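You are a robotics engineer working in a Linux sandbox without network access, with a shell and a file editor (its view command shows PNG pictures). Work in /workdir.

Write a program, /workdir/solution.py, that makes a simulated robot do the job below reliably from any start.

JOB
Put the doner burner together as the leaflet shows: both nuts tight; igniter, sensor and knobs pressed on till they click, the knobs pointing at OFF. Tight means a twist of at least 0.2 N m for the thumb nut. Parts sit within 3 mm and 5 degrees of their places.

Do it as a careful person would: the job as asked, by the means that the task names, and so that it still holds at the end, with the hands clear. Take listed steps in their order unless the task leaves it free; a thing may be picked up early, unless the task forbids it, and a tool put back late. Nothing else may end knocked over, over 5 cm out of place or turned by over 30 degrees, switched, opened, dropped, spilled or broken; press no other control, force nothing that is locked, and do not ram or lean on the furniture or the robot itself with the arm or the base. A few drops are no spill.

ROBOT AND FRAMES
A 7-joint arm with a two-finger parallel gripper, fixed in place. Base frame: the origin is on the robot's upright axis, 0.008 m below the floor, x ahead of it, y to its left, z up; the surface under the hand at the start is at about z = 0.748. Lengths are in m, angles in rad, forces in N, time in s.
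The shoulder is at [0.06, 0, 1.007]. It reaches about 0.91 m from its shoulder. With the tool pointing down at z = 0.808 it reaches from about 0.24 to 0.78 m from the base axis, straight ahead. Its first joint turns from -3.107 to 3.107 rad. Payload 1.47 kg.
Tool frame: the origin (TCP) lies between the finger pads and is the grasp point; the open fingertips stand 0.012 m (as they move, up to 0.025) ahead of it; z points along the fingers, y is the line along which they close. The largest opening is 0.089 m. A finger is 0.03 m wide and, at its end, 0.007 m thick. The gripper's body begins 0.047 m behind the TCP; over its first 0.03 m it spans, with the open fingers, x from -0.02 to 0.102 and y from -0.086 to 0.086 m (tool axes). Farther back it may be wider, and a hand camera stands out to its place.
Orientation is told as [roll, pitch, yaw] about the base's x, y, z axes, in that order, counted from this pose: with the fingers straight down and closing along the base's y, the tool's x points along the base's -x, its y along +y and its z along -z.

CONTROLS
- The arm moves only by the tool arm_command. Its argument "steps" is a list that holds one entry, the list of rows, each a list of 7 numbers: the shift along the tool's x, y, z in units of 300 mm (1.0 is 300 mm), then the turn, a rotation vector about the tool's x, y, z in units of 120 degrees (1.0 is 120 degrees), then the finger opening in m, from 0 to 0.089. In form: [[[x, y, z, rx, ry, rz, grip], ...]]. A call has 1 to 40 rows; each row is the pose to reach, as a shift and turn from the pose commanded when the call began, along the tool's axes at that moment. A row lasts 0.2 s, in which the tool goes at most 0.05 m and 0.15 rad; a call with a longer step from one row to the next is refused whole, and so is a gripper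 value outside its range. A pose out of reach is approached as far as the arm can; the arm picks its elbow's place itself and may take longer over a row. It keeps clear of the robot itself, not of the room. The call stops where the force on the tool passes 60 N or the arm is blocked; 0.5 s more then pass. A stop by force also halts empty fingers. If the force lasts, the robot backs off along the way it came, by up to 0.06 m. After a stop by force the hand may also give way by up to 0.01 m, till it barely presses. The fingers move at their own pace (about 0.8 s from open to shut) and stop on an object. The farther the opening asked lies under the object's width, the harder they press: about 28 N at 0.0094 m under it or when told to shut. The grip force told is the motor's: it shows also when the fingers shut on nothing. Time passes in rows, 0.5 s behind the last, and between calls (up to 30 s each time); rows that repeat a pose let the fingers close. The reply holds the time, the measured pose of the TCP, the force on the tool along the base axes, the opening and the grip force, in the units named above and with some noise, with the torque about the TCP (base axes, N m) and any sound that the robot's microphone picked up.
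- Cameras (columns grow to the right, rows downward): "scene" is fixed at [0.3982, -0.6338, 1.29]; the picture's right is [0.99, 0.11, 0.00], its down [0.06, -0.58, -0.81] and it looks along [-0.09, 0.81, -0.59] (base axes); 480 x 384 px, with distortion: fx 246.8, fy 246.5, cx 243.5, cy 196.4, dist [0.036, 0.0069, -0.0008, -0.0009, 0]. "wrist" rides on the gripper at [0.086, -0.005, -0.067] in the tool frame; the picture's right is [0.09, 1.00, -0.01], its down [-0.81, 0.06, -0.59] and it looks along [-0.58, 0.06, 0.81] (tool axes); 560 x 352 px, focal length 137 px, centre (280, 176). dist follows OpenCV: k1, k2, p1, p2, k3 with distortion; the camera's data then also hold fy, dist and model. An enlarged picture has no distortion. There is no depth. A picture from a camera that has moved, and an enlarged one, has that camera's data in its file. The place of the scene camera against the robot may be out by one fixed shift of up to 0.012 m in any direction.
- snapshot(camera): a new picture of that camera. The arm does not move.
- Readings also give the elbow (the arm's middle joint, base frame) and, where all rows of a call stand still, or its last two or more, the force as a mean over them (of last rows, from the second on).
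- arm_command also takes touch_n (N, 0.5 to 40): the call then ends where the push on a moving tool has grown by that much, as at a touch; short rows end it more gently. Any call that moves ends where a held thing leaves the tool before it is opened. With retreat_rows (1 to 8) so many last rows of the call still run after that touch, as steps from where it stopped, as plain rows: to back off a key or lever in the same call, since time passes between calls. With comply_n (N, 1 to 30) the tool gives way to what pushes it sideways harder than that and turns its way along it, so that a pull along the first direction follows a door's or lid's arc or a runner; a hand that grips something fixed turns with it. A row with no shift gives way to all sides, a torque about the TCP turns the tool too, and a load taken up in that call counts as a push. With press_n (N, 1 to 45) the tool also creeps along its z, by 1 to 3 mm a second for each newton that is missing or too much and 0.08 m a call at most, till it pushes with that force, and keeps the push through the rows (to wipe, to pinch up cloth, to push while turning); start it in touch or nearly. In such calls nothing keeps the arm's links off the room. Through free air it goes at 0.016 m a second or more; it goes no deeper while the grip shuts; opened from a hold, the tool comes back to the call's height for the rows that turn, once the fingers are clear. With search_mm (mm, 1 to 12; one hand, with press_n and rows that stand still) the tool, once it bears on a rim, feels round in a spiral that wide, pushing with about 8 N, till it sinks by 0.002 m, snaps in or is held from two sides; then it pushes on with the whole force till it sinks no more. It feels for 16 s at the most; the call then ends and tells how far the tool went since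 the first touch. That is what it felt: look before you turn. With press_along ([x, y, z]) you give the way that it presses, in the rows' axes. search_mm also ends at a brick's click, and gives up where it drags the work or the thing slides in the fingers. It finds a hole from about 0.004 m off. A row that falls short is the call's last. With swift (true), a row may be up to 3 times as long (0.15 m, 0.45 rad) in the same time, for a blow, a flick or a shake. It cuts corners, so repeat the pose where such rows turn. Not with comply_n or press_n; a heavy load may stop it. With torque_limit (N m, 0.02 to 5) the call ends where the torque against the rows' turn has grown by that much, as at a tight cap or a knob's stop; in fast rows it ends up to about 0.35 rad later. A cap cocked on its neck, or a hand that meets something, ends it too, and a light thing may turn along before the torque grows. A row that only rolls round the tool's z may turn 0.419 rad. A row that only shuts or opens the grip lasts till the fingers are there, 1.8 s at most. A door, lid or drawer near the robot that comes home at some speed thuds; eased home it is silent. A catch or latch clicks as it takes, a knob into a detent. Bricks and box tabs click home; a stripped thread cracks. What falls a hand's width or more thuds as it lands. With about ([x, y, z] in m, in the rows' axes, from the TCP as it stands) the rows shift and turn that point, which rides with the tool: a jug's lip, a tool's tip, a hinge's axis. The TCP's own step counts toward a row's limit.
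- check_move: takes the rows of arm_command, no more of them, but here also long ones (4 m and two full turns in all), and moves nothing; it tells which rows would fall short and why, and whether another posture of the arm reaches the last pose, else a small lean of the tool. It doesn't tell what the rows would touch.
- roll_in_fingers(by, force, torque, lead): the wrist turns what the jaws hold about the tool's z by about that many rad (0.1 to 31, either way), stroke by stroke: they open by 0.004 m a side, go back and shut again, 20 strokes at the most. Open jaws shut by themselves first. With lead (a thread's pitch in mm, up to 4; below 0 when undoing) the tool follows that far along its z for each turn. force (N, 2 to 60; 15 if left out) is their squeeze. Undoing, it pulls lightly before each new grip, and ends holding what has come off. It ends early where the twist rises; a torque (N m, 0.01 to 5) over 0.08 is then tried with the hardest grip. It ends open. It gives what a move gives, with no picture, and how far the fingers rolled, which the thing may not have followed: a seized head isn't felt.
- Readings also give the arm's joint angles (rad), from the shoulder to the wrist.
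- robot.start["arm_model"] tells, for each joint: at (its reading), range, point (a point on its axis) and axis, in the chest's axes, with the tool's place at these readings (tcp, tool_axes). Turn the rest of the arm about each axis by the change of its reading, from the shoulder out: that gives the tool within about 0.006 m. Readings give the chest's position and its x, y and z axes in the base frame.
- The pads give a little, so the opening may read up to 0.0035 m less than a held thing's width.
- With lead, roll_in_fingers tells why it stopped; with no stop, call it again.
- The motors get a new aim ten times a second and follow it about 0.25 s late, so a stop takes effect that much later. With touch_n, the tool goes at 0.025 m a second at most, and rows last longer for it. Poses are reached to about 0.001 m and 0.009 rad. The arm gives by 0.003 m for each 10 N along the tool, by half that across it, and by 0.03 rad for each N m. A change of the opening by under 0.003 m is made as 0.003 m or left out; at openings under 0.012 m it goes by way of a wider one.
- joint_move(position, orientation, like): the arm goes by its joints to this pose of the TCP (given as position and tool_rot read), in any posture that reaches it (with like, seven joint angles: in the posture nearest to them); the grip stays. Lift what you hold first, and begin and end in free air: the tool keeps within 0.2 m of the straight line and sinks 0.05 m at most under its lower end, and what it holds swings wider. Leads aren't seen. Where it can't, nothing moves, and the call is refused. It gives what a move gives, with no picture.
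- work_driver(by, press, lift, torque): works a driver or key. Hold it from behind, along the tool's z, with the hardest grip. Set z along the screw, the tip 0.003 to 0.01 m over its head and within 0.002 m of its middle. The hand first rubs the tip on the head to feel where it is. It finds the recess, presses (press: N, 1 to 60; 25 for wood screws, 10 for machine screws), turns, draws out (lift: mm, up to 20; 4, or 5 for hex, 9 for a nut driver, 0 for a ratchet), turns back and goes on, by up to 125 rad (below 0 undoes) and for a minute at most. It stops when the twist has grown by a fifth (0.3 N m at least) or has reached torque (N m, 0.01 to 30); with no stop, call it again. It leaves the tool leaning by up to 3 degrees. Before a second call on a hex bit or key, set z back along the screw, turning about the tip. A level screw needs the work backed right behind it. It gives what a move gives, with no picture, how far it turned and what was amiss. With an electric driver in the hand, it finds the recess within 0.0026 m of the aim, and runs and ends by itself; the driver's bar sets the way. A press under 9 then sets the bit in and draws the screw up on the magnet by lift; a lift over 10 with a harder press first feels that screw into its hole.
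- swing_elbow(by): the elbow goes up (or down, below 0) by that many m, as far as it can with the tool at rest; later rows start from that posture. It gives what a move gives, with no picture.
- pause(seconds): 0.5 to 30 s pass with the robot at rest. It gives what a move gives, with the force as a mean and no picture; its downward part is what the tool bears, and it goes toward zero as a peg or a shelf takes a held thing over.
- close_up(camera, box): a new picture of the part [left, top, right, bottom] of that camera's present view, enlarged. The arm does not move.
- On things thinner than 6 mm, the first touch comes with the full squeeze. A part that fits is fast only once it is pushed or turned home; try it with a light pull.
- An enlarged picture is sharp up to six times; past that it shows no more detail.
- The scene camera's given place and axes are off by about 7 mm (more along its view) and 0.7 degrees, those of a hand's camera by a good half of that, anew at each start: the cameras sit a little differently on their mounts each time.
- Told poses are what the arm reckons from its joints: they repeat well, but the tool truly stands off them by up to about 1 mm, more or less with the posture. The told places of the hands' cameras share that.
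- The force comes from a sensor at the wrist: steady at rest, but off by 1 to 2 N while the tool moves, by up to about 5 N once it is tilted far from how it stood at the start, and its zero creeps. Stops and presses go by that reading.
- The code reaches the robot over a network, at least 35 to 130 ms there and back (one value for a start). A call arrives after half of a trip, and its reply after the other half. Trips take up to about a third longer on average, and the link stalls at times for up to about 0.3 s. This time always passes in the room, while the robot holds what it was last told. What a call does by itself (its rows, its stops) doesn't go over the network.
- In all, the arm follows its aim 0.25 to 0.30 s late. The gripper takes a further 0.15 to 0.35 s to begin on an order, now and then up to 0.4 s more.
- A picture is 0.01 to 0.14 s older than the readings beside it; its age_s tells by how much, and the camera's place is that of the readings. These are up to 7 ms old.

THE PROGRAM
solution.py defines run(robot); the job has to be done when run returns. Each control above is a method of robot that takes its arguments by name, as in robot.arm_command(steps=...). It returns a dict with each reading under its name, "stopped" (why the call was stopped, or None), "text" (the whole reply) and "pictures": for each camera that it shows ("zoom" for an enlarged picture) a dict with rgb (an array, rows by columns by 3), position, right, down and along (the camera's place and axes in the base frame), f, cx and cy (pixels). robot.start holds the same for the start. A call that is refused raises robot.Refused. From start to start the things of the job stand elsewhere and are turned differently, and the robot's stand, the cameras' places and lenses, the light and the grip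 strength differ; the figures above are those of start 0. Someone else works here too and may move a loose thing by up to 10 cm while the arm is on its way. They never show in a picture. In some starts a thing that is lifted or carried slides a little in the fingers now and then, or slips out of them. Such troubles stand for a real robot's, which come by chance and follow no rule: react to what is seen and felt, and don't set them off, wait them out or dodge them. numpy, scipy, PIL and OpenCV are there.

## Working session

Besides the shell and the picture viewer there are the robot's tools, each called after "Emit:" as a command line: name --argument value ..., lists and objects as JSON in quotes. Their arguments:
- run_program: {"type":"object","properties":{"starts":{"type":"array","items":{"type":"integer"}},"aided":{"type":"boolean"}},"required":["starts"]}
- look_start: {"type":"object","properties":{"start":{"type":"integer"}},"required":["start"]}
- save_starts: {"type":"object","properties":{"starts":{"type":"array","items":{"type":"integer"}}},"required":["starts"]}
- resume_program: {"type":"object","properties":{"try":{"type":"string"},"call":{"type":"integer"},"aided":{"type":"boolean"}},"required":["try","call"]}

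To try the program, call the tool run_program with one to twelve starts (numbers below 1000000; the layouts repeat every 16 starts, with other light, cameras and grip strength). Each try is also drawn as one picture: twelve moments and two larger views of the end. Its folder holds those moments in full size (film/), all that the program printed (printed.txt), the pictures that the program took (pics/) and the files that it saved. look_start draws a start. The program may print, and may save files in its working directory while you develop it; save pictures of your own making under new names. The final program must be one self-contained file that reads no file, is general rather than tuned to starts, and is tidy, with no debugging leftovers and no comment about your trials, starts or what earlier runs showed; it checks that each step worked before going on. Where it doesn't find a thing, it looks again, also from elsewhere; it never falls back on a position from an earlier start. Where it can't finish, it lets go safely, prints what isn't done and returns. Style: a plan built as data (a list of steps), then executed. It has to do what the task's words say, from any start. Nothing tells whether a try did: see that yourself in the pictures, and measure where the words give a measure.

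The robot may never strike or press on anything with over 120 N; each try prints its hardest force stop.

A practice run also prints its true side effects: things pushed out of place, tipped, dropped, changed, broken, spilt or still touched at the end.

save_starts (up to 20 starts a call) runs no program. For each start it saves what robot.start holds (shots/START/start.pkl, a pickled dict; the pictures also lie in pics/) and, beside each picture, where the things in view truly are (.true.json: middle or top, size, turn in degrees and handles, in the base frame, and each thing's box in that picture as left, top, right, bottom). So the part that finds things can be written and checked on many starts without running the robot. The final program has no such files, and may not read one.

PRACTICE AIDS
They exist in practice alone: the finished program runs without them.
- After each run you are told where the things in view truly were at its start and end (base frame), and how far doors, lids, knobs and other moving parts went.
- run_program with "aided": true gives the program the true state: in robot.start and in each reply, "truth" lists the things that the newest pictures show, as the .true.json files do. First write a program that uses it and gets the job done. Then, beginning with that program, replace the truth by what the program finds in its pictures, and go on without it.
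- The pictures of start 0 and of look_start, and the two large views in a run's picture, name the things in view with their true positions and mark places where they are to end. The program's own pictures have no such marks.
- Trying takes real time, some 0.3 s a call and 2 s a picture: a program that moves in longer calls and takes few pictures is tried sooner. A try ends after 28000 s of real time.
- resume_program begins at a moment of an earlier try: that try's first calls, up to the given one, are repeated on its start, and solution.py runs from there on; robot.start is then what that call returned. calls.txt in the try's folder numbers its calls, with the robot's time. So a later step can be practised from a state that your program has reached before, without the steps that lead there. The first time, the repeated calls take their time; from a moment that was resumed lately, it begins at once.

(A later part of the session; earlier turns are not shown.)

```bash
cd /workdir && cat src/h_scene.py src/i_grasps.py
```

```text
# ---------------------------------------------------------------- what is known of the table

UPRIGHT = [np.eye(3)]
ON_ITS_SIDE, UPSIDE_DOWN = turn([np.pi / 2, 0, 0]), turn([np.pi, 0, 0])
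STANCES = {"tile": UPRIGHT, "guard": UPRIGHT, "spacer": UPRIGHT + [ON_ITS_SIDE],
           "igniter": UPRIGHT + [ON_ITS_SIDE], "sensor": UPRIGHT + [ON_ITS_SIDE],
           "nut": UPRIGHT + [UPSIDE_DOWN, ON_ITS_SIDE],
           "knob": UPRIGHT + [turn([0, angle, 0]) for angle in (-2.26, 2.26, np.pi)]}
NUDGES = 0.0035 * np.array([(0, 0, 0), (1, 0, 0), (-1, 0, 0), (0, 1, 0), (0, -1, 0), (0, 0, 1)])
GUARD_LIES = [Pose(UP * rise, turn([bank, slope, 0])) for rise, bank, slope in
              ((0, 0.1, 0), (0, -0.1, 0), (0.012, 0, 0.075), (0.012, 0, -0.075), (0.024, 0, 0))]
GOOD_MATCH, FAIR_MATCH = 0.56, 0.42


def covers(body, points, margin=0.0):
    """Whether the body, grown by margin (mm), lies over or under the points."""
    return body.hides(points * [1, 1, 0], 1000 * UP, margin)


@dataclass
class Obstacles:
    points: np.ndarray
    table_z: float

    def room(self, body, most=0.02, below=0.0005):
        """The body's distance from whatever stands higher than so far below its lowest point."""
        lowest = body.cloud[:, 2].min()
        if lowest < self.table_z - 0.001:
            return -1.0
        points = self.points[self.points[:, 2] > lowest - below]
        local, margin = body.into(points), most / MM
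        near = ((local > body.shape.cloud.min(0) - margin) & (local < body.shape.cloud.max(0) + margin)).all(1)
        return body.distance(points[near]).min(initial=most)


class Scene:
    def __init__(self, views, table_tone, case):
        self.table_tone, self.case, self.scale = table_tone, case, case.scale
        self.table_z = case.out([0, 0, -CASE_HEIGHT])[2]
        self.sheet = Sheet(views, self.table_z, 0.004)
        self.inland = self.table_map()
        self.leaflet = find_leaflet(self.sheet, table_tone, case)
        self.board = self.rest = None
        self.board = self.large("board", views, 0, [self.scale])
        self.rest = self.large("rest", views, 0, [0.94, 0.98, 1.02, 1.06])
        self.loose = []
        self.fitted = {}    # by step: the part's pose in the case's frame

    def table_map(self):
        """How far each cell of the sheet lies inside the table's edge."""
        plain = (norm((self.sheet.tones - self.table_tone)[..., 1:]) < 0.07) & self.sheet.seen
        table = largest_patch(ndimage.binary_opening(plain, iterations=2)).astype(np.uint8)
        cv2.fillConvexPoly(table, cv2.convexHull(cv2.findNonZero(table)), 1)
        return ndimage.distance_transform_edt(table) * self.sheet.cell

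    def on_table(self, points, margin=0.005):
        cells = (points - self.sheet.points[0, 0])[..., 1::-1] / self.sheet.cell
        inside = sample(self.inland, cells) > margin
        return inside & ~covers(self.leaflet, points) if self.leaflet else inside

    def part(self, kind, pose):
        return Body(kind, SHAPES[kind], pose, self.scale)

    def fitted_part(self, step):
        return self.part(step.kind, self.case.pose * self.fitted[step])

    def assembly(self, without=None):
        return [self.fitted_part(step) for step in self.fitted if step is not without]

    def things(self, without=None):
        everything = [self.case, self.leaflet, self.board, self.rest, *self.loose, *self.assembly(without)]
        return [body for body in everything if body is not None and body is not without]

    def obstacles(self, without=None):
        points = np.vstack([body.cloud for body in self.things(without)])
        return Obstacles(points[points[:, 2] > self.table_z + 0.002], self.table_z)

    def way_out(self, part):
        """The shortest level shift after which no other loose part hangs over this one."""
        points = np.vstack([np.zeros((0, 3))] + [body.cloud for body in self.loose])
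        roof = points[points[:, 2] > part.cloud[:, 2].max() - 0.002]
        shifts = (distance * heading(angle) for distance in np.arange(0, 0.04, 0.004) for angle in turns(16))
        return next((shift for shift in shifts if not covers(part, roof - shift, 4).any()), np.zeros(3))

    def levels(self, point, within):
        """The heights of the flat tops within that distance of the point."""
        round_it = point + within * heading(np.arange(8) * np.pi / 4)
        heights = np.full(8, self.table_z)
        for body, top in ((self.board, BOARD_TOP), (self.case, 0)):
            if body:
                heights[covers(body, round_it)] = body.out([0, 0, top])[2]
        return set(heights)

    def large(self, kind, views, height, scales):
        def allowed(points):
            taken = [body.distance(points) < 0.02 for body in (self.case, self.board) if body]
            return self.on_table(points, 0.02) & ~np.any(taken, 0)

        score, body = find_large(kind, views, self.table_z + height, self.table_tone, scales, allowed)
        return level_fit(views, body, size=0.03 * (kind != "guard")) if score > 0.15 else None

    def guesses(self, view, kind, stances, near=None, within=np.inf):
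        """Likely places of a kind of part in one picture, with their scores."""
        looks = LOOKS[kind]
        sheet = Sheet([view], self.table_z + 0.012 if near is None else near[2], looks.cell)
        likeness = sheet.likeness(looks, self.table_tone)
        spots = np.flatnonzero(ndimage.uniform_filter(likeness, int(0.7 * SHAPES[kind].width * MM / looks.cell)) > 0.55)
        points = sheet.points.reshape(-1, 3)
        spots = spots[self.on_table(points[spots])]
        if near is None:
            spots = spots[~self.case.hides(points[spots], view.pose.p)]
        else:
            spots = spots[norm(points[spots] - near) < within]
        groups = np.floor(points[spots, :2] / (30 * looks.cell)) @ [1, 1000]
        found = []
        for group in np.unique(groups):
            some = spots[groups == group]
            foot = points[some].mean(0)
            for level, R in product(self.levels(foot, 0.03), stances):
                body = resting(kind, self.scale, R, np.append(foot[:2], level))
                score, body = sheet.best_turn(body, view.pose.p, some, likeness)
                if score > 0.25 and level in self.levels(body.middle, 0.012):
                    found.append((score, body))
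        return found

    def recognise(self, views, guess):
        """The part that close views show about where it is guessed to be; None if they show none."""
        kind, others = guess.kind, [body for body in self.things() if body is not self.board]
        starts = [guess.at(guess.pose.shifted(shift)) for shift in NUDGES]
        if kind == "guard":
            starts += [guess.at(guess.pose * lie) for lie in GUARD_LIES]
        else:
            for R in STANCES[kind]:
                found = sorted(self.guesses(views[-1], kind, [R], guess.middle, 0.03), key=lambda pair: -pair[0])
                starts += [body for _, body in found[:2]]
        fits = [level_fit(views, body, others) for body in starts]
        if kind == "knob":
            fits = [level_fit(views, pointed(views, body), others) if body.axis[2] > 0.9 else body for body in fits]
        fits.sort(key=lambda body: -match(views, body, others))
        freedom = [0.01, 0.01, 0.01, 0.3, 0.3, 0.2 * (LOOKS[kind].period > 0), 0]
        tipped = [fit(views, body, freedom, windows, others, body.pose.R)
                  for body in fits[:4] for windows in ((5, 4, 3, 3, 2, 2, 1.5, 1, 1), (2, 1.5, 1, 1))]
        score, part = best_match(views, tipped, others)
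        if score < GOOD_MATCH:
            return None
        lies_flat = kind != "guard" and match(views, fits[0], others) > score - 0.05
        return fits[0] if lies_flat else part


# ---------------------------------------------------------------- choosing grasps

@dataclass(frozen=True, eq=False)
class Hold:
    """A way to hold a part, in its own frame and in mm."""
    width: float
    turns: np.ndarray       # the turns about the part's axis that take its y to the line of closing
    points: np.ndarray      # what the pads should cover, before that turn
    spare: float            # the fingers stay this high above the part's foot


PROBE_HOLD = Hold(12, turns(24), patch(0, 0, range(17, 36)), 17)
HOLDS = {   # the first hold of a kind is the one in which it is put in
    "tile": [Hold(45, turns(2), patch(range(-12, 13, 3), 0, range(6, 13)), 5.3),
             Hold(65, turns(2, np.pi / 2), patch(range(-12, 13, 3), 0, range(6, 13)), 3)],
    "igniter": [PROBE_HOLD],
    "sensor": [PROBE_HOLD],
    "spacer": [Hold(18, turns(24), patch(0, 0, range(7, 22)), 7)],
    "guard": [Hold(56, turns(2), patch(range(-12, 13, 3), 0, range(-2, 8)), -4)],
    "nut": [Hold(27.5, turns(24), patch(0, 0, range(5, 14)), 3.5)],
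    "knob": [Hold(12, turns(2, np.pi / 2), patch(range(-12, 13, 3), 0, range(15, 27)), 13.5),
             Hold(38, turns(24), patch(0, 0, range(3, 11)), 2)],
}
SHOULDER_HOLD = Hold(4, turns(24), patch(0, 0, range(39, 48)), 40)
PRESS_HOLDS = {"igniter": SHOULDER_HOLD, "sensor": SHOULDER_HOLD, "knob": HOLDS["knob"][0]}
PITCHES = np.radians([0, 4, -4, 8, -8, 13, -13, 18, -18, 24, -24, 30, -30, 37, -37, 45, -45, 55, -55, 65, -65])
LEAST_ROOM = 0.0012


@dataclass(frozen=True, eq=False)
class Grasp:
    tool: Pose
    width: float
    opening: float
    cost: float


def grasp_of(part, hold, about, pitch, floor, spare):
    """The grasp that covers most of the hold with the fingers over the floor and over spare, if any."""
    closing = part.pose.R @ turn_z(about) @ [0, 1, 0]
    if abs(closing[2]) > 0.3:
        return None
    along = turn(closing * pitch) @ unit(closing * closing[2] - UP)
    R = np.column_stack([np.cross(closing, along), closing, along])
    width = hold.width * part.scale * MM
    points = part.out(hold.points @ turn_z(about).T)
    offsets = patch(np.arange(-14, 14.1, 1), 0, np.arange(-2, 16, 0.5)) * MM
    tips = points.mean(0) + offsets @ R.T
    corners = tips[:, None] + np.outer([-0.016, 0.016], R[:, 0])
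    free = (corners[..., 2].min(1) - (width / 2 + 0.012) * abs(closing[2]) > floor + 0.002)
    free &= part.into(corners)[..., 2].min(1) >= spare
    local = (points - tips[:, None]) @ R
    covered = ((np.abs(local[..., 0]) < 0.013) & (local[..., 2] < -0.0005)).mean(1) * free
    best = (covered - 8 * np.abs(offsets[:, 0]) - 2 * offsets[:, 2]).argmax()
    if covered[best] < 0.2:
        return None
    return Grasp(Pose(tips[best] - along * tip_depth(width), R), width, width, 0.5 * (1 - covered[best]))


def strain(tool):
    """The cost of a pose for the arm: leaning, rolling and stretching."""
    if not reachable(tool):
        return np.inf
    return angle_between(-UP, tool.R[:, 2]) + 0.02 * roll(tool) ** 2 + 4 * max(stretch(tool) - 0.63, 0)


def crowding(room):
    return np.inf if room < LEAST_ROOM else max(1 - room / 0.009, 0) ** 2


def cheapest(options, further_cost):
    """Options are (cost, thing); further_cost(thing) gives (more cost, result) and is slow."""
    best = (np.inf, None)
    for cost, thing in sorted(options, key=lambda option: option[0]):
        if cost >= best[0]:
            break
        more, result = further_cost(thing)
        if cost + more < best[0]:
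            best = (cost + more, result)
    return best


def best_release(in_hand, width, targets, obstacles, rise=0.0, most_tilt=0.0):
    """The cheapest tool pose that lowers the held part by rise onto one of the targets, with its cost."""
    options = []
    for target in targets:
        wanted = (target * in_hand.inverse()).shifted(UP * rise)
        if stretch(wanted) < MOST_STRETCH + 0.3 * most_tilt:
            tool = leaned(wanted, target.p + UP * rise)
            tilt = angle_between(tool.R[:, 2], wanted.R[:, 2])
            if tilt <= most_tilt + 1e-6:
                options.append((strain(tool) + 5 * tilt, tool.shifted(-UP * rise)))
    return cheapest(options, lambda tool: (crowding(obstacles.room(hand(tool, width + 0.005))), tool))


def best_grasp(part, holds, obstacles, release_cost, keep_spare=True):
    """The cheapest grasp, counting what release_cost(part's pose in the hand, width) adds; or None."""
    floor = obstacles.table_z if part.kind == "guard" else part.cloud[:, 2].min()
    grasps = [grasp_of(part, hold, about, pitch, floor, hold.spare if keep_spare else -np.inf)
              for hold in holds for about in hold.turns for pitch in PITCHES]

    def further_cost(grasp):
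        cost, play = min((crowding(obstacles.room(hand(grasp.tool, grasp.width + play))) + extra, play)
                         for play, extra in ((0.014, 0), (0.009, 0.1), (0.005, 0.4)))
        if np.isfinite(cost):
            in_hand = grasp.tool.inverse() * part.pose
            cost += release_cost(in_hand, grasp.width) - angle_between(-part.axis, grasp.tool.R[:, 2])
        return cost, replace(grasp, opening=grasp.width + play)

    options = [(g.cost + strain(g.tool) + angle_between(-part.axis, g.tool.R[:, 2]), g) for g in grasps if g]
    return cheapest(options, further_cost)[1]
```

```bash
cd /workdir && cat src/l_fitting.py
```

```text
# ---------------------------------------------------------------- handling the parts

SQUEEZE = 0.0105        # how far under a part's width the fingers are told to go: the full grip
THREAD_PITCH = 0.00125
SEATED, TIGHT = 0.17, (0.21, 0.25, 0.3, 0.34)   # twists in N m


class Handler(Scout):
    """Picks loose parts up and puts them down."""

    def __init__(self, robot):
        super().__init__(robot)
        self.held_width = 0.0
        self.taken_from = None

    def pick(self, part, grasp):
        arm, scene = self.arm, self.scene
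        in_hand = grasp.tool.inverse() * part.pose
        clear = UP * (part.cloud[:, 2].max() - hand(grasp.tool, grasp.opening).cloud[:, 2].min() + 0.012)
        arm.opening = min(grasp.opening, WIDE_OPEN)
        self.fly_over(leaned(grasp.tool.shifted(clear)))
        views, others = [self.eye.close_up(part.middle, 0.04 + 1.5 * part.radius)], scene.things(part)
        if part.kind == "guard":
            seen = fit(views, part, [0, 0.02, 0, 0, 0, 0, 0], others=others, axes=part.pose.R)
        else:
            seen = level_fit(views, part, others)
        if match(views, seen, others) < FAIR_MATCH or norm(seen.middle - part.middle) > 0.004:
            raise Trouble(f"the {part.kind} is no longer where it was")
        tool = seen.pose * in_hand.inverse()
        arm.settle(leaned(tool.shifted(clear)))
        if arm.lower(tool, 0.005) > 0.003:
            raise Trouble(f"the fingers met something on their way to the {part.kind}")
        if abs(arm.grip(grasp.width - SQUEEZE) - grasp.width) > 0.004:
            arm.grip(grasp.opening)
            raise Trouble(f"the fingers did not get hold of the {part.kind}")
        scene.loose.remove(part)
        taken = (arm.pose.inverse() * seen.pose).p
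        self.held = part.at(Pose(np.array([taken[0], in_hand.p[1], taken[2]]), in_hand.R))
        self.held_width = grasp.width
        aside = scene.way_out(seen)
        self.taken_from = seen.pose.shifted(aside)
        if aside.any():
            arm.go(arm.aim.shifted(aside + MM * UP), 0.004)
        arm.go(leaned(arm.aim.shifted(0.02 * UP)), 0.008)

    def holding(self):
        return self.held is not None and self.arm.width > self.held_width - 0.005

    def sight_held(self):
        """Checks how the part sits in the fingers."""
        if not self.holding():
            raise Trouble(f"the {self.held.kind} slipped out of the fingers")
        tool = self.arm.pose
        part, = self.carried(tool)
        view = self.eye.close_up(part.middle, 0.03 + 1.5 * part.radius)
        seen = in_fingers(view, part, tool)
        if match([view], seen) > 0.5:
            self.held = seen.at(tool.inverse() * seen.pose)

    def let_go(self):
        """Opens the fingers and lifts them off the part. Gives the part as it was left."""
        arm = self.arm
        part, = self.carried(arm.pose)
        self.held = None
        arm.grip(arm.width + 0.007)
        lift = part.cloud[:, 2].max() - hand(arm.pose, arm.width).cloud[:, 2].min() + 0.01
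        arm.move(leaned(arm.aim.shifted(UP * lift)), 0.012)
        return part

    def free_places(self, part, obstacles):
        """The poses in which the part can stand on the nearest free spot in easy reach."""
        scene = self.scene
        spots = scene.sheet.points[::5, ::5].reshape(-1, 3)
        spots = spots[(np.abs(norm((spots - SHOULDER)[:, :2]) - 0.47) < 0.13) & (norm(spots - part.middle) > 0.03)]
        for spot in spots[norm(spots - part.middle).argsort()]:
            bodies = [resting(part.kind, scene.scale, turn_z(angle), spot) for angle in turns(12)]
            if part.kind == "knob":
                bodies = [body for body in bodies if body.pose.R[:, 1] @ unit(spot - SHOULDER) > -0.3]
            if all(scene.on_table(body.cloud, 0.04).all() and obstacles.room(body, 0.04) > 0.035 for body in bodies):
                return [body.pose for body in bodies]
        return []

    def set_down(self, places):
        """Puts the held part on one of the places or, failing that, back where it came from."""
        obstacles = self.scene.obstacles()

        def landing():
            _, tool = best_release(self.held.pose, self.held_width, places, obstacles)
            return tool or leaned(self.taken_from * self.held.pose.inverse())

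        self.fly_over(landing())
        self.sight_held()
        self.travel(landing().shifted(0.015 * UP))
        self.lay_down(0.018)

    def lay_down(self, depth):
        """Lowers the held part till it is borne, by that depth at most, and leaves it there."""
        self.arm.lower(self.arm.aim.shifted(-depth * UP), 0.002)
        self.scene.loose.insert(0, self.let_go())

    def free_hand(self):
        """Gets the hand empty and clear of things after a mishap."""
        arm, scene = self.arm, self.scene
        if self.held and not self.holding():
            dropped, = self.carried(arm.pose)
            self.held = None
            foot = np.append(dropped.middle[:2], max(scene.levels(dropped.middle, 0)))
            scene.loose.insert(0, resting(dropped.kind, scene.scale, dropped.pose.R, foot))
        if not self.held and arm.opening < arm.width - 0.002:
            arm.grip(arm.width + 0.007)
        self.rise(OVER_CASE)
        if self.held:
            part, = self.carried(arm.pose)
            self.set_down([] if part.kind == "guard" else self.free_places(part, scene.obstacles()))


class Fitter(Handler):
    """Carries out the steps of the plan."""

    def targets(self, step, height):
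        case = self.scene.case
        return [Pose(case.out([*step.spot, height]), case.pose.R @ turn_z(angle)) for angle in turns(step.ways)]

    def seating(self, step, in_hand, width, obstacles, slack=0.0):
        """The cost and the tool pose for putting a part so held into its place."""
        rise = (step.mouth - step.rest + 6) * MM
        most_tilt = slack + 0.11 * (step.kind in ("tile", "guard"))
        return best_release(in_hand, width, self.targets(step, step.rest), obstacles, rise, most_tilt)

    def fetch(self, step):
        """Takes the step's part in a hold in which it fits, shifting it first if there is none."""
        holds = HOLDS[step.kind]
        for _ in range(4):
            part = self.locate(step.kind)
            obstacles = self.scene.obstacles(part)
            grasp = best_grasp(part, holds[:1], obstacles, lambda *held: self.seating(step, *held, obstacles)[0])
            most_slant = 0.55 if step.kind == "tile" else 1.0
            if grasp and angle_between(-part.axis, grasp.tool.R[:, 2]) < most_slant:
                return self.pick(part, grasp)
            places = self.free_places(part, obstacles)
            grasp = best_grasp(part, holds, obstacles, lambda *held: best_release(*held, places, obstacles)[0], False)
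            if not grasp:
                raise Trouble(f"the fingers find no way to the {step.kind}")
            self.pick(part, grasp)
            self.set_down(places)
        raise Trouble(f"the {step.kind} cannot be held so that it fits")

    def hover(self, step, tool_of):
        """Goes over the step's spot and measures the case there; tool_of() gives the pose that is aimed at."""
        for _ in range(3):
            self.fly_over(tool_of(), OVER_CASE)
            if self.sight_case(step):
                return
        raise Trouble("the case cannot be made out")

    def put_in(self, step):
        """Carries the held part to its spot, lowers it in and lets it go."""
        arm, scene = self.arm, self.scene
        depth, near_enough = (np.array([step.mouth, step.caught]) - step.rest) * scene.scale * MM

        def seat():
            _, tool = self.seating(step, self.held.pose, self.held_width, scene.obstacles(), 0.03)
            if not tool:
                raise Trouble(f"the {step.kind} sits badly in the fingers")
            lowest = self.carried(tool)[0].cloud[:, 2].min()
            return tool.shifted(UP * max(scene.case.out([0, 0, step.rest])[2] - lowest, 0))

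        for searches in (0, 1, 2) if step.kind == "tile" else (2, 2):
            self.hover(step, seat)
            self.sight_held()
            tool = seat()
            arm.settle(tool.shifted(UP * (depth + 0.006)))
            if arm.insert(tool, near_enough, searches) and self.holding():
                left_at = self.let_go().pose
                place = min(self.targets(step, step.rest), key=lambda pose: angle_off(pose, left_at))
                scene.fitted[step] = scene.case.pose.inverse() * place
                return
        raise Trouble(f"the {step.kind} does not go in")

    def check(self, step):
        """Looks whether the part sits at its spot and gives its height in mm. If not, it counts as loose again."""
        scene = self.scene
        views = self.two_views(scene.fitted_part(step))
        self.sight_case(step)
        guess, place = scene.fitted_part(step), scene.fitted.pop(step)
        seen = scene.recognise(views, guess)
        if seen:
            *spot, height = scene.case.into(seen.pose.p)
            askew = min(angle_off(pose, seen.pose) for pose in self.targets(step, height))
            limits = (2.6, 2.5, 0.06) if step.kind == "tile" else (6, 4.5, 0.3)
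            if np.all(np.less((norm(np.subtract(spot, step.spot)), height - step.rest, askew), limits)):
                scene.fitted[step] = place
                return height
        scene.loose.insert(0, seen or guess)
        raise Trouble(f"the {step.kind} does not sit in its place")

    def grips_in_place(self, step, hold, height):
        """For each pitch that leaves room, the tool poses round the fitted part, sorted by their roll."""
        obstacles = self.scene.obstacles(step)
        part = self.scene.part(step.kind, self.targets(step, height)[0])
        sunk = UP * (step.home - height) * MM
        for pitch in PITCHES[:15]:
            grasps = [grasp_of(part, hold, about, pitch, -np.inf, hold.spare) for about in hold.turns]
            tools = [g.tool for g in grasps if g and reachable(g.tool)
                     and obstacles.room(hand(g.tool.shifted(sunk), g.width + 0.01)) > 0.003]
            if tools:
                yield sorted(tools, key=roll)

    def reach_in(self, step, tool, opening):
        """Brings the open fingers down round a part on the case."""
        arm, scene = self.arm, self.scene
        arm.opening, on_case = opening, scene.case.pose.inverse() * tool
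        self.hover(step, lambda: scene.case.pose * on_case)
        tool = scene.case.pose * on_case
        arm.settle(leaned(tool.shifted(0.02 * UP)))
        if arm.lower(tool, 0.004) > 0.003:
            raise Trouble(f"the fingers met something on their way to the {step.kind}")

    def back_out(self, opening):
        self.arm.grip(opening)
        self.arm.go(leaned(self.arm.aim.shifted(0.03 * UP)), 0.012)

    def click(self, step, height):
        """Presses the part straight down till it is heard to snap in."""
        arm, hold = self.arm, PRESS_HOLDS[step.kind]
        if "snap" in arm.heard:
            return
        tools = next(self.grips_in_place(step, hold, height), None)
        if not tools:
            raise Trouble(f"the fingers find no way to the {step.kind}")
        width = hold.width * self.scene.scale * MM
        self.reach_in(step, min(tools, key=strain), width + 0.012)
        arm.grip(width - SQUEEZE)
        arm.push_till_snap()
        self.back_out(width + 0.01)
        if "snap" not in arm.heard:
            raise Trouble(f"the {step.kind} did not click")

    def screw(self, step, height):
        """Runs the nut down stroke by stroke and tightens it."""
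        scene, hold = self.scene, HOLDS["nut"][0]
        arcs = (longest_arc(tools) for tools in self.grips_in_place(step, hold, height))
        first, sweep = next((arc for arc in arcs if arc[1] > 1.0), (None, 0))
        if not first:
            raise Trouble("there is no room to turn the nut")
        width, travel = np.array([hold.width, height - step.home]) * scene.scale * MM
        self.reach_in(step, first, width + 0.01)
        strokes = Strokes(self.arm, scene.case.out([*step.spot, 0]), sweep, width, travel)
        most_turn = 2 * np.pi * (travel + 0.005) / THREAD_PITCH
        for _ in range(80):
            if strokes.turn(sweep, SEATED, 0.13) or strokes.turned > most_turn:
                break
        borne = list(takewhile(lambda twist: any([strokes.turn(0.6, twist, 0.03) for _ in range(2)]), TIGHT))
        self.back_out(width + 0.008)
        if not borne or self.check(step) > step.home + 3.5:
            raise Trouble("the nut is not tight yet")

    def do(self, step):
        if step not in self.scene.fitted:
            self.fetch(step)
            self.arm.heard = ""
            self.put_in(step)
        height = max(self.check(step), step.home)
        if step.finish:
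            getattr(self, step.finish)(step, height)


class Strokes:
    """Turns a nut with the fingers, which start round it and may swing by sweep about the stud."""

    def __init__(self, arm, stud, sweep, width, travel):
        self.arm, self.stud, self.sweep, self.width, self.travel = arm, stud, sweep, width, travel
        self.first = arm.aim
        self.angle = self.turned = 0.0

    def tool_at(self, angle, turned):
        sunk = min(turned * THREAD_PITCH / (2 * np.pi), self.travel)
        return self.first.turned(-UP * angle, self.stud).shifted(-UP * sunk)

    def turn(self, length, twist, pace):
        """Makes one stroke. Tells whether the nut bore the twist, which ends it."""
        arm = self.arm
        start = 0.0 if self.angle + min(length, 0.5) > self.sweep else self.angle
        arm.follow([self.tool_at(a, self.turned) for a in steps_to(self.angle, start, ROW_TURN)])
        unloaded = arm.torque[2]
        if abs(arm.grip(self.width - SQUEEZE) - self.width) > 0.004:
            raise Trouble("the nut is not between the fingers")
        angles = steps_to(start, min(start + length, self.sweep), pace)
        stopped = arm.follow([self.tool_at(a, self.turned + a - start) for a in angles],
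                             torque_limit=max(twist + unloaded - arm.torque[2], 0.03))
        borne = stopped and "torque" in str(arm.reply["stopped"])
        self.angle = start + (0.3 - turn_vector(arm.pose.R @ self.tool_at(start, 0).R.T)[2]) % (2 * np.pi) - 0.3
        self.turned += self.angle - start
        arm.grip(self.width + 0.008)
        return borne


def steps_to(start, end, pace):
    return np.linspace(start, end, int(abs(end - start) / pace) + 2)[1:]


def longest_arc(tools):
    """Of tool poses round a nut, sorted by roll: the first of the longest unbroken run, and its angle."""
    gaps = np.flatnonzero(np.diff([roll(tool) for tool in tools]) > 0.4) + 1
    run = max(np.split(np.arange(len(tools)), gaps), key=len)
    run = run[max(0, (len(run) - 17) // 2):][:17]
    return tools[run[0]], (len(run) - 1) * np.pi / 12
```

```bash
cd /workdir && cat src/k_looking.py src/e_arm.py
```

```text
# ---------------------------------------------------------------- getting about and looking

ROUGH_TABLE_Z = 0.742
SURVEY_RINGS = [(0.33, 1.25, 4), (0.55, 1.2, 5), (0.78, 1.1, 6)]    # distance, half the sweep, pictures
OVER_TABLE, OVER_CASE, OVER_ALL = 0.075, 0.115, 0.3                 # heights to travel at


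class Scout:
    """Moves the hand clear of things and keeps the scene up to date."""

    def __init__(self, robot):
        self.arm = Arm(robot)
        self.eye = Eye(self.arm)
        self.scene = None
        self.held = None    # the part in the fingers, in the tool's frame

    def carried(self, tool):
        """What the fingers hold with the tool at this pose: one part or none."""
        return [self.held.at(tool * self.held.pose)] if self.held else []

    def load(self, tool):
        return [hand(tool, max(self.arm.width, self.arm.opening)), *self.carried(tool)]

    def raised(self, tool, height):
        lowest = min(body.cloud[:, 2].min() for body in self.load(tool))
        return leaned(tool.shifted(UP * max(0, self.scene.table_z + height - lowest)))

    def rise(self, height):
        self.arm.move(self.raised(self.arm.aim, height), 0.015)

    def free_way(self, goal, least_height):
        """The poses over the tool and over the goal between which nothing is in the way."""
        obstacles = self.scene.obstacles()
        for height in np.arange(least_height, OVER_ALL + 0.02, 0.02):
            start, end = self.raised(self.arm.aim, height), self.raised(goal, height)
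            if all(obstacles.room(body, below=0.012) > 0.012
                   for tool in poses_between(start, end, 0.02) for body in self.load(tool)):
                break
        return start, end

    def fly_over(self, goal, least_height=OVER_TABLE):
        """Rises and goes over the goal; if the arm ends in a bad posture, it unfolds and comes again."""
        arm = self.arm
        for unfolded in (False, True):
            start, end = self.free_way(goal, least_height)
            if norm(start.p - arm.aim.p) > 0.003:
                arm.go(start, 0.025)
            arm.go(end, 0.035 if self.held else ROW_SHIFT)
            if (arm.keep_elbow_up() or unfolded) and norm(arm.pose.p - end.p) < 0.01:
                return
            self.rise(OVER_ALL)
            arm.unfold()
        raise Trouble("the arm does not get there")

    def travel(self, goal):
        self.fly_over(goal)
        if norm(goal.p - self.arm.aim.p) > MM:
            self.arm.go(goal, 0.03)

    def sweep(self, side):
        """Pictures of the whole table within reach."""
        views = []
        for n, (distance, half, count) in enumerate(SURVEY_RINGS):
            for angle in np.linspace(half, -half, count) * (-1) ** n + 0.3 * side:
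                target = np.append((SHOULDER + distance * heading(angle))[:2], ROUGH_TABLE_Z)
                self.arm.swing_to(self.eye.viewpoint(target, 0.4, side))
                views.append(self.eye.close_up(target, 0.49, 0.3))
        return views

    def calibrate_on(self, case):
        """Looks at the case from all round to calibrate the camera. Gives the case, or None if it is not one."""
        arm, eye = self.arm, self.eye
        views, finger_views = [], []
        for distance, side, lean, opening in CALIBRATION_VIEWS:
            arm.opening = opening
            arm.go(eye.viewpoint(case.pose.p, distance, side, lean=lean))
            views.append(eye.close_up(case.pose.p, 0.44, 0.2))
            finger_views.append(eye.finger_view())
        case = eye.calibrate(case, views, finger_views)
        if match(views, case) > 0.5:
            return case
        eye.mount = Pose()
        arm.go(leaned(arm.aim.shifted(0.2 * UP)))
        return None

    def get_bearings(self):
        """Finds the case and takes stock of the parts."""
        self.arm.unfold()
        for side in (0.0, 0.6, -0.6):
            views = self.sweep(side)
            sheet = Sheet(views, ROUGH_TABLE_Z, 0.004)
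            ahead = sheet.seen & (norm(sheet.points[..., :2] - [0.55, 0]) < 0.35)
            table_tone = np.median(sheet.tones[ahead], 0) * [0, 1, 1]
            score, case = find_large("case", views, ROUGH_TABLE_Z, table_tone, [0.97, 1.03],
                                     lambda points: norm((points - SHOULDER)[..., :2]) < 0.85)
            case = self.calibrate_on(case) if score > 0.3 else None
            if case:
                break
        else:
            raise Lost("the burner case was not found")
        for view in views:
            view.pose = view.told * self.eye.mount
        self.scene = Scene(views, table_tone, case)
        for kind in ("guard", "tile", "knob", "spacer", "nut", "sensor", "igniter"):
            self.take_stock(kind, views, UPRIGHT, trust=0.62)

    def take_stock(self, kind, views, stances, trust=np.inf, near=None):
        """Follows up the likeliest places in the views till no part of the kind is missing."""
        scene = self.scene
        if kind == "guard":
            leads = [(1.0, scene.large(kind, views, REST_TOP * MM, [scene.scale]), views)]
        else:
            leads = [(*guess, [view]) for view in views for guess in scene.guesses(view, kind, stances, near)]
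        tried = []
        for score, guess, shown_in in sorted(leads, key=lambda lead: -lead[0]):
            known = [body for body in scene.things() if body.kind == kind]
            if not guess or len(known) >= sum(step.kind == kind for step in PLAN) or len(tried) > 5:
                break
            if all(norm((guess.middle - body.middle)[:2]) > 0.9 * guess.radius for body in known + tried):
                part = level_fit(shown_in, guess)
                sure = score * match(shown_in, part) > trust
                scene.loose.append(part if sure else guess)
                if not sure and not self.inspect(guess):
                    tried.append(guess)

    def viewpoints(self, body):
        """Pairs of tool poses that show the body from two sides, the best pair first."""
        eye, along = self.eye, body.pose.R[:, 0]
        for further, side in product((0, 0.06, 0.15), (0, 0.8, -0.8, 1.6, -1.6)):
            if body.kind == "guard":
                across = wrap(2 * (bearing(along) - bearing(body.middle - SHOULDER)) + np.pi) / 2
                yield [eye.viewpoint(body.middle + shift * along, 0.22 + further, across + side / 3)
                       for shift in (-0.1, 0.1)]
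            else:
                yield [eye.viewpoint(body.middle, 0.17 + 0.7 * body.radius + further, side + split, UNDER_FINGERS)
                       for split in (-0.8, 0.8)]

    def two_views(self, body):
        """Close-ups of the body's place from two sides."""
        obstacles = self.scene.obstacles()

        def faults(tools):
            return sum(2 * (obstacles.room(hand(tool, WIDE_OPEN), below=0.015) <= 0.015) + (not reachable(tool))
                       for tool in tools)

        span = (0.48, 0.2) if body.kind == "guard" else (0.07 + 1.3 * body.radius,)
        views = []
        for tool in min(self.viewpoints(body), key=faults):
            self.travel(tool)
            views.append(self.eye.close_up(body.middle, *span))
        return views

    def inspect(self, guess):
        """Takes a close look at a loose part and notes where it is. Gives it, or None if it is not there."""
        views = self.two_views(guess)
        self.scene.loose.remove(guess)
        part = self.scene.recognise(views, guess)
        if part:
            self.scene.loose.append(part)
        return part

    def look_round(self, point, span):
        """A wide picture from over a point of the table."""
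        point = np.append(point[:2], self.scene.table_z + 0.015)
        self.travel(self.eye.viewpoint(point, 0.38))
        return point, [self.eye.close_up(point, span, 0.3)]

    def locate(self, kind):
        """A loose part of the kind, freshly measured. What is not where it was is searched for."""
        scene = self.scene
        for side in (0.0, 0.7, -0.7, None):
            known = [body for body in scene.loose if body.kind == kind]
            for guess in sorted(known, key=lambda body: not covers(scene.case, body.middle)):
                count = len(scene.loose)
                if not self.inspect(guess):
                    near, views = self.look_round(guess.middle, 0.45 + 2 * guess.radius)
                    self.take_stock(kind, views, STANCES[kind], near=near)
                if len(scene.loose) >= count:
                    return scene.loose[-1]
            if side is not None:
                self.rise(OVER_ALL)
                self.take_stock(kind, self.sweep(side), STANCES[kind])
        raise Lost(f"no {kind} was found")

    def sight_case(self, step):
        """Measures the case afresh from over a step's spot. If it is far off, finds it again and says False."""
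        scene = self.scene
        others = scene.assembly() + self.carried(self.arm.pose)
        views = [self.eye.close_up(scene.case.out([*step.spot, 0]), 0.3, 0.16)]
        case = fit(views, scene.case, [0.01, 0.01, 0, 0, 0, 0.03, 0], (4, 3, 2, 1.5, 1, 1), others)
        if match(views, case, others) > 0.45:
            scene.case = case
            return True
        _, views = self.look_round(scene.case.middle, 0.7)
        others = scene.assembly() + self.carried(self.arm.pose)
        _, found = find_large("case", views, scene.table_z, scene.table_tone, [scene.scale], scene.on_table)
        fits = [level_fit(views, body, others) for body in (scene.case, found) if body]
        _, scene.case = best_match(views, fits, others)
        return False


# ---------------------------------------------------------------- the arm

FINGERS_DOWN = np.diag([-1.0, 1.0, -1.0])
SHOULDER = np.array([0.06, 0.0, 1.007])
WIDE_OPEN = 0.089
ROW_SHIFT, ROW_TURN, MOST_ROWS = 0.045, 0.14, 40
MOST_STRETCH, MOST_ROLL = 0.642, 2.65
HARDEST_PUSH = 50.0


def attitude(yaw, lean=(0.0, 0.0, 0.0)):
    """Tool axes: fingers down, turned by yaw, then leaned by a level rotation vector."""
    return turn(lean) @ turn_z(yaw) @ FINGERS_DOWN


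def yaw_and_lean(R):
    lean = swing(-UP, R[:, 2])
    return bearing(-(turn(-lean) @ R)[:, 0]), lean


def wrist_offset(pose):
    return pose.p - 0.247 * pose.R[:, 2] - SHOULDER


def stretch(pose):
    """The distance from the shoulder to the wrist's joint that the pose takes."""
    offset = wrist_offset(pose)
    along = offset @ pose.R[:, 2]
    return np.hypot(along, np.sqrt(max(offset @ offset - along ** 2, 0)) - 0.076)


def roll(pose):
    """Roughly the angle of the last joint; zero where the hand camera points away from the robot."""
    return wrap(bearing(wrist_offset(pose)) - np.pi - yaw_and_lean(pose.R)[0])


def reachable(pose):
    return stretch(pose) < MOST_STRETCH and abs(roll(pose)) < MOST_ROLL and norm(wrist_offset(pose)[:2]) > 0.19


def outward(point, angle):
    """The rotation vector that leans the fingers away from the robot."""
    return np.cross(heading(bearing(point - SHOULDER)), UP) * angle


def leaned(pose, about=None, most_stretch=MOST_STRETCH):
    """The pose leaned outward about a point just as far as the arm needs to reach it."""
    step = outward(pose.p, 0.01)
    for _ in range(100):
        if stretch(pose) < most_stretch:
            break
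        pose = pose.turned(step, about)
    return pose


def poses_between(a, b, pace=ROW_SHIFT):
    """Poses on the straight way from a to b, turning the way that the last joint allows."""
    (yaw, lean), (last_yaw, last_lean) = yaw_and_lean(a.R), yaw_and_lean(b.R)
    allowed = wrap(bearing(wrist_offset(b)) - bearing(wrist_offset(a))) - roll(b) + roll(a)
    change = allowed + wrap(last_yaw - yaw - allowed)
    n = int(max(norm(b.p - a.p) / pace, (abs(change) + norm(last_lean - lean)) / ROW_TURN)) + 1
    poses = [Pose(a.p + t * (b.p - a.p), attitude(yaw + t * change, lean + t * (last_lean - lean)))
             for t in np.arange(1, n + 1) / n]
    return [leaned(pose, most_stretch=MOST_STRETCH + 0.003) for pose in poses]


class Arm:
    """Moves the tool to poses in the base frame and keeps the last readings."""

    def __init__(self, robot):
        self.robot = robot
        self.opening = WIDE_OPEN
        self.heard = ""
        self.read(robot.start)
        self.aim = self.pose

    def read(self, reply):
        self.reply = reply
        self.pose = Pose(np.array(reply["position"], float),
                         Rotation.from_euler("xyz", reply["tool_rot"]).as_matrix() @ FINGERS_DOWN)
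        self.force = np.array(reply.get("mean force", reply["ft_force"]), float)
        self.torque = np.array(reply["ft_torque"], float)
        self.width = reply["grip_width"]
        self.heard += "".join(line for line in reply["text"].splitlines() if line.startswith("heard"))
        return reply

    def follow(self, poses, **options):
        """Runs through the poses, a row each. Tells whether the call was stopped on its way."""
        for first in range(0, len(poses), MOST_ROWS):
            part = poses[first:first + MOST_ROWS]
            steps = [self.aim.inverse() * pose for pose in part]
            rows = [[*(s.p / 0.3), *(turn_vector(s.R) / np.radians(120)), self.opening] for s in steps]
            reply = self.read(self.robot.arm_command(steps=[np.round(rows, 8).tolist()], **options))
            self.aim = part[-1]
            if reply["stopped"] or "out of reach" in reply["text"]:
                self.aim = self.pose
                return True
        return False

    def move(self, pose, pace=ROW_SHIFT, **options):
        return self.follow(poses_between(self.aim, pose, pace), **options)

    def grip(self, opening):
        self.opening = float(np.clip(opening, 0, WIDE_OPEN))
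        self.follow([self.aim] * 2)
        return self.width

    def go(self, pose, pace=ROW_SHIFT):
        if self.move(pose, pace) and self.reply["stopped"]:
            raise Trouble(f"the arm was stopped ({self.reply['stopped']})")

    def settle(self, pose):
        """Goes to a pose in free air and takes out what is left of the error."""
        self.go(pose, 0.02)
        for _ in range(2):
            shift, twist = self.pose.p - pose.p, turn_vector(self.pose.R @ pose.R.T)
            if norm(shift) < 0.7 * MM and norm(twist) < 0.008:
                break
            self.aim = pose.shifted(0.8 * shift).turned(0.8 * twist)
            self.go(pose)

    def lower(self, pose, pace=0.003):
        """Goes slowly to the pose or till something bears the tool. Gives the height that is left."""
        for _ in range(5):
            height = self.pose.p[2]
            if not self.move(pose, pace, touch_n=3.5) or height - self.pose.p[2] < MM:
                break
        return self.pose.p[2] - pose.p[2]

    def insert(self, pose, near_enough, searches):
        """Lowers the tool to the pose, feeling for the way where it sticks. Tells whether it came near enough."""
        left = self.lower(pose)
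        for _ in range(searches):
            if left > near_enough:
                self.follow([self.aim] * 5, press_n=6, press_along=(-UP @ self.aim.R).tolist(), search_mm=3.5)
                self.aim = self.pose
                left = self.lower(self.aim.shifted(UP * (pose.p - self.aim.p)))
        return left <= near_enough

    def push_till_snap(self):
        """Pushes down harder and harder, steering against the arm's bending, and eases off the same way."""
        start, free = self.pose, self.force
        aims, bends, pushes = [self.aim], [], []
        drift = np.zeros(3)
        while "snap" not in self.heard and norm(self.aim.p - self.pose.p) < 0.032 and start.p[2] - self.pose.p[2] < 0.01:
            astray = (self.pose.p - start.p - 0.3 * MM * (self.force - free)) * [1, 1, 0]
            drift += 0.3 * astray
            askew = turn_vector(self.pose.R @ start.R.T)
            aims.append(self.aim.shifted(-0.0018 * UP - 0.7 * astray - drift).turned(-0.7 * askew))
            if self.follow(aims[-1:]):
                break
            bends.append([*(self.aim.p - self.pose.p), *turn_vector(self.aim.R @ self.pose.R.T)])
            pushes.append(self.force[2] - free[2])
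            if max(pushes) < 2.5:
                del aims[:-1]
        way = aims[::-1]
        if "snap" not in self.heard and pushes and 15 < pushes[-1] < HARDEST_PUSH:
            give = np.polyfit(pushes, bends, 1)[0]
            further = [way[0].shifted(more * give[:3]).turned(more * give[3:])
                       for more in np.linspace(0, HARDEST_PUSH - pushes[-1], 9)]
            way = further + further[-1:] * 3 + further[::-2] + way
        self.follow(way)

    def swing_to(self, pose):
        """Goes by the joints to a pose high in free air, ending with the elbow up."""
        like = [bearing(wrist_offset(pose)), 0.1, 0, 1.9, 0, 1.2, roll(pose)]
        orientation = Rotation.from_matrix(pose.R @ FINGERS_DOWN).as_euler("xyz")
        try:
            self.read(self.robot.joint_move(position=pose.p.tolist(), orientation=orientation.tolist(),
                                            like=np.array(like).tolist()))
            self.aim = self.pose
        except self.robot.Refused:
            self.go(pose)

    def unfold(self):
        """Takes up an easy posture from which all of the table is in reach."""
        angle = np.clip(bearing(self.pose.p - SHOULDER), -1, 1)
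        self.swing_to(Pose(SHOULDER + 0.45 * heading(angle) + 0.1 * UP, attitude(angle - np.pi)))

    def keep_elbow_up(self):
        """Raises the elbow if it has swung aside. Tells whether the posture is a good one."""
        if abs(self.reply["joint angles"][2]) > 0.6:
            self.read(self.robot.swing_elbow(by=0.2))
        return abs(self.reply["joint angles"][2]) < 1.0
```

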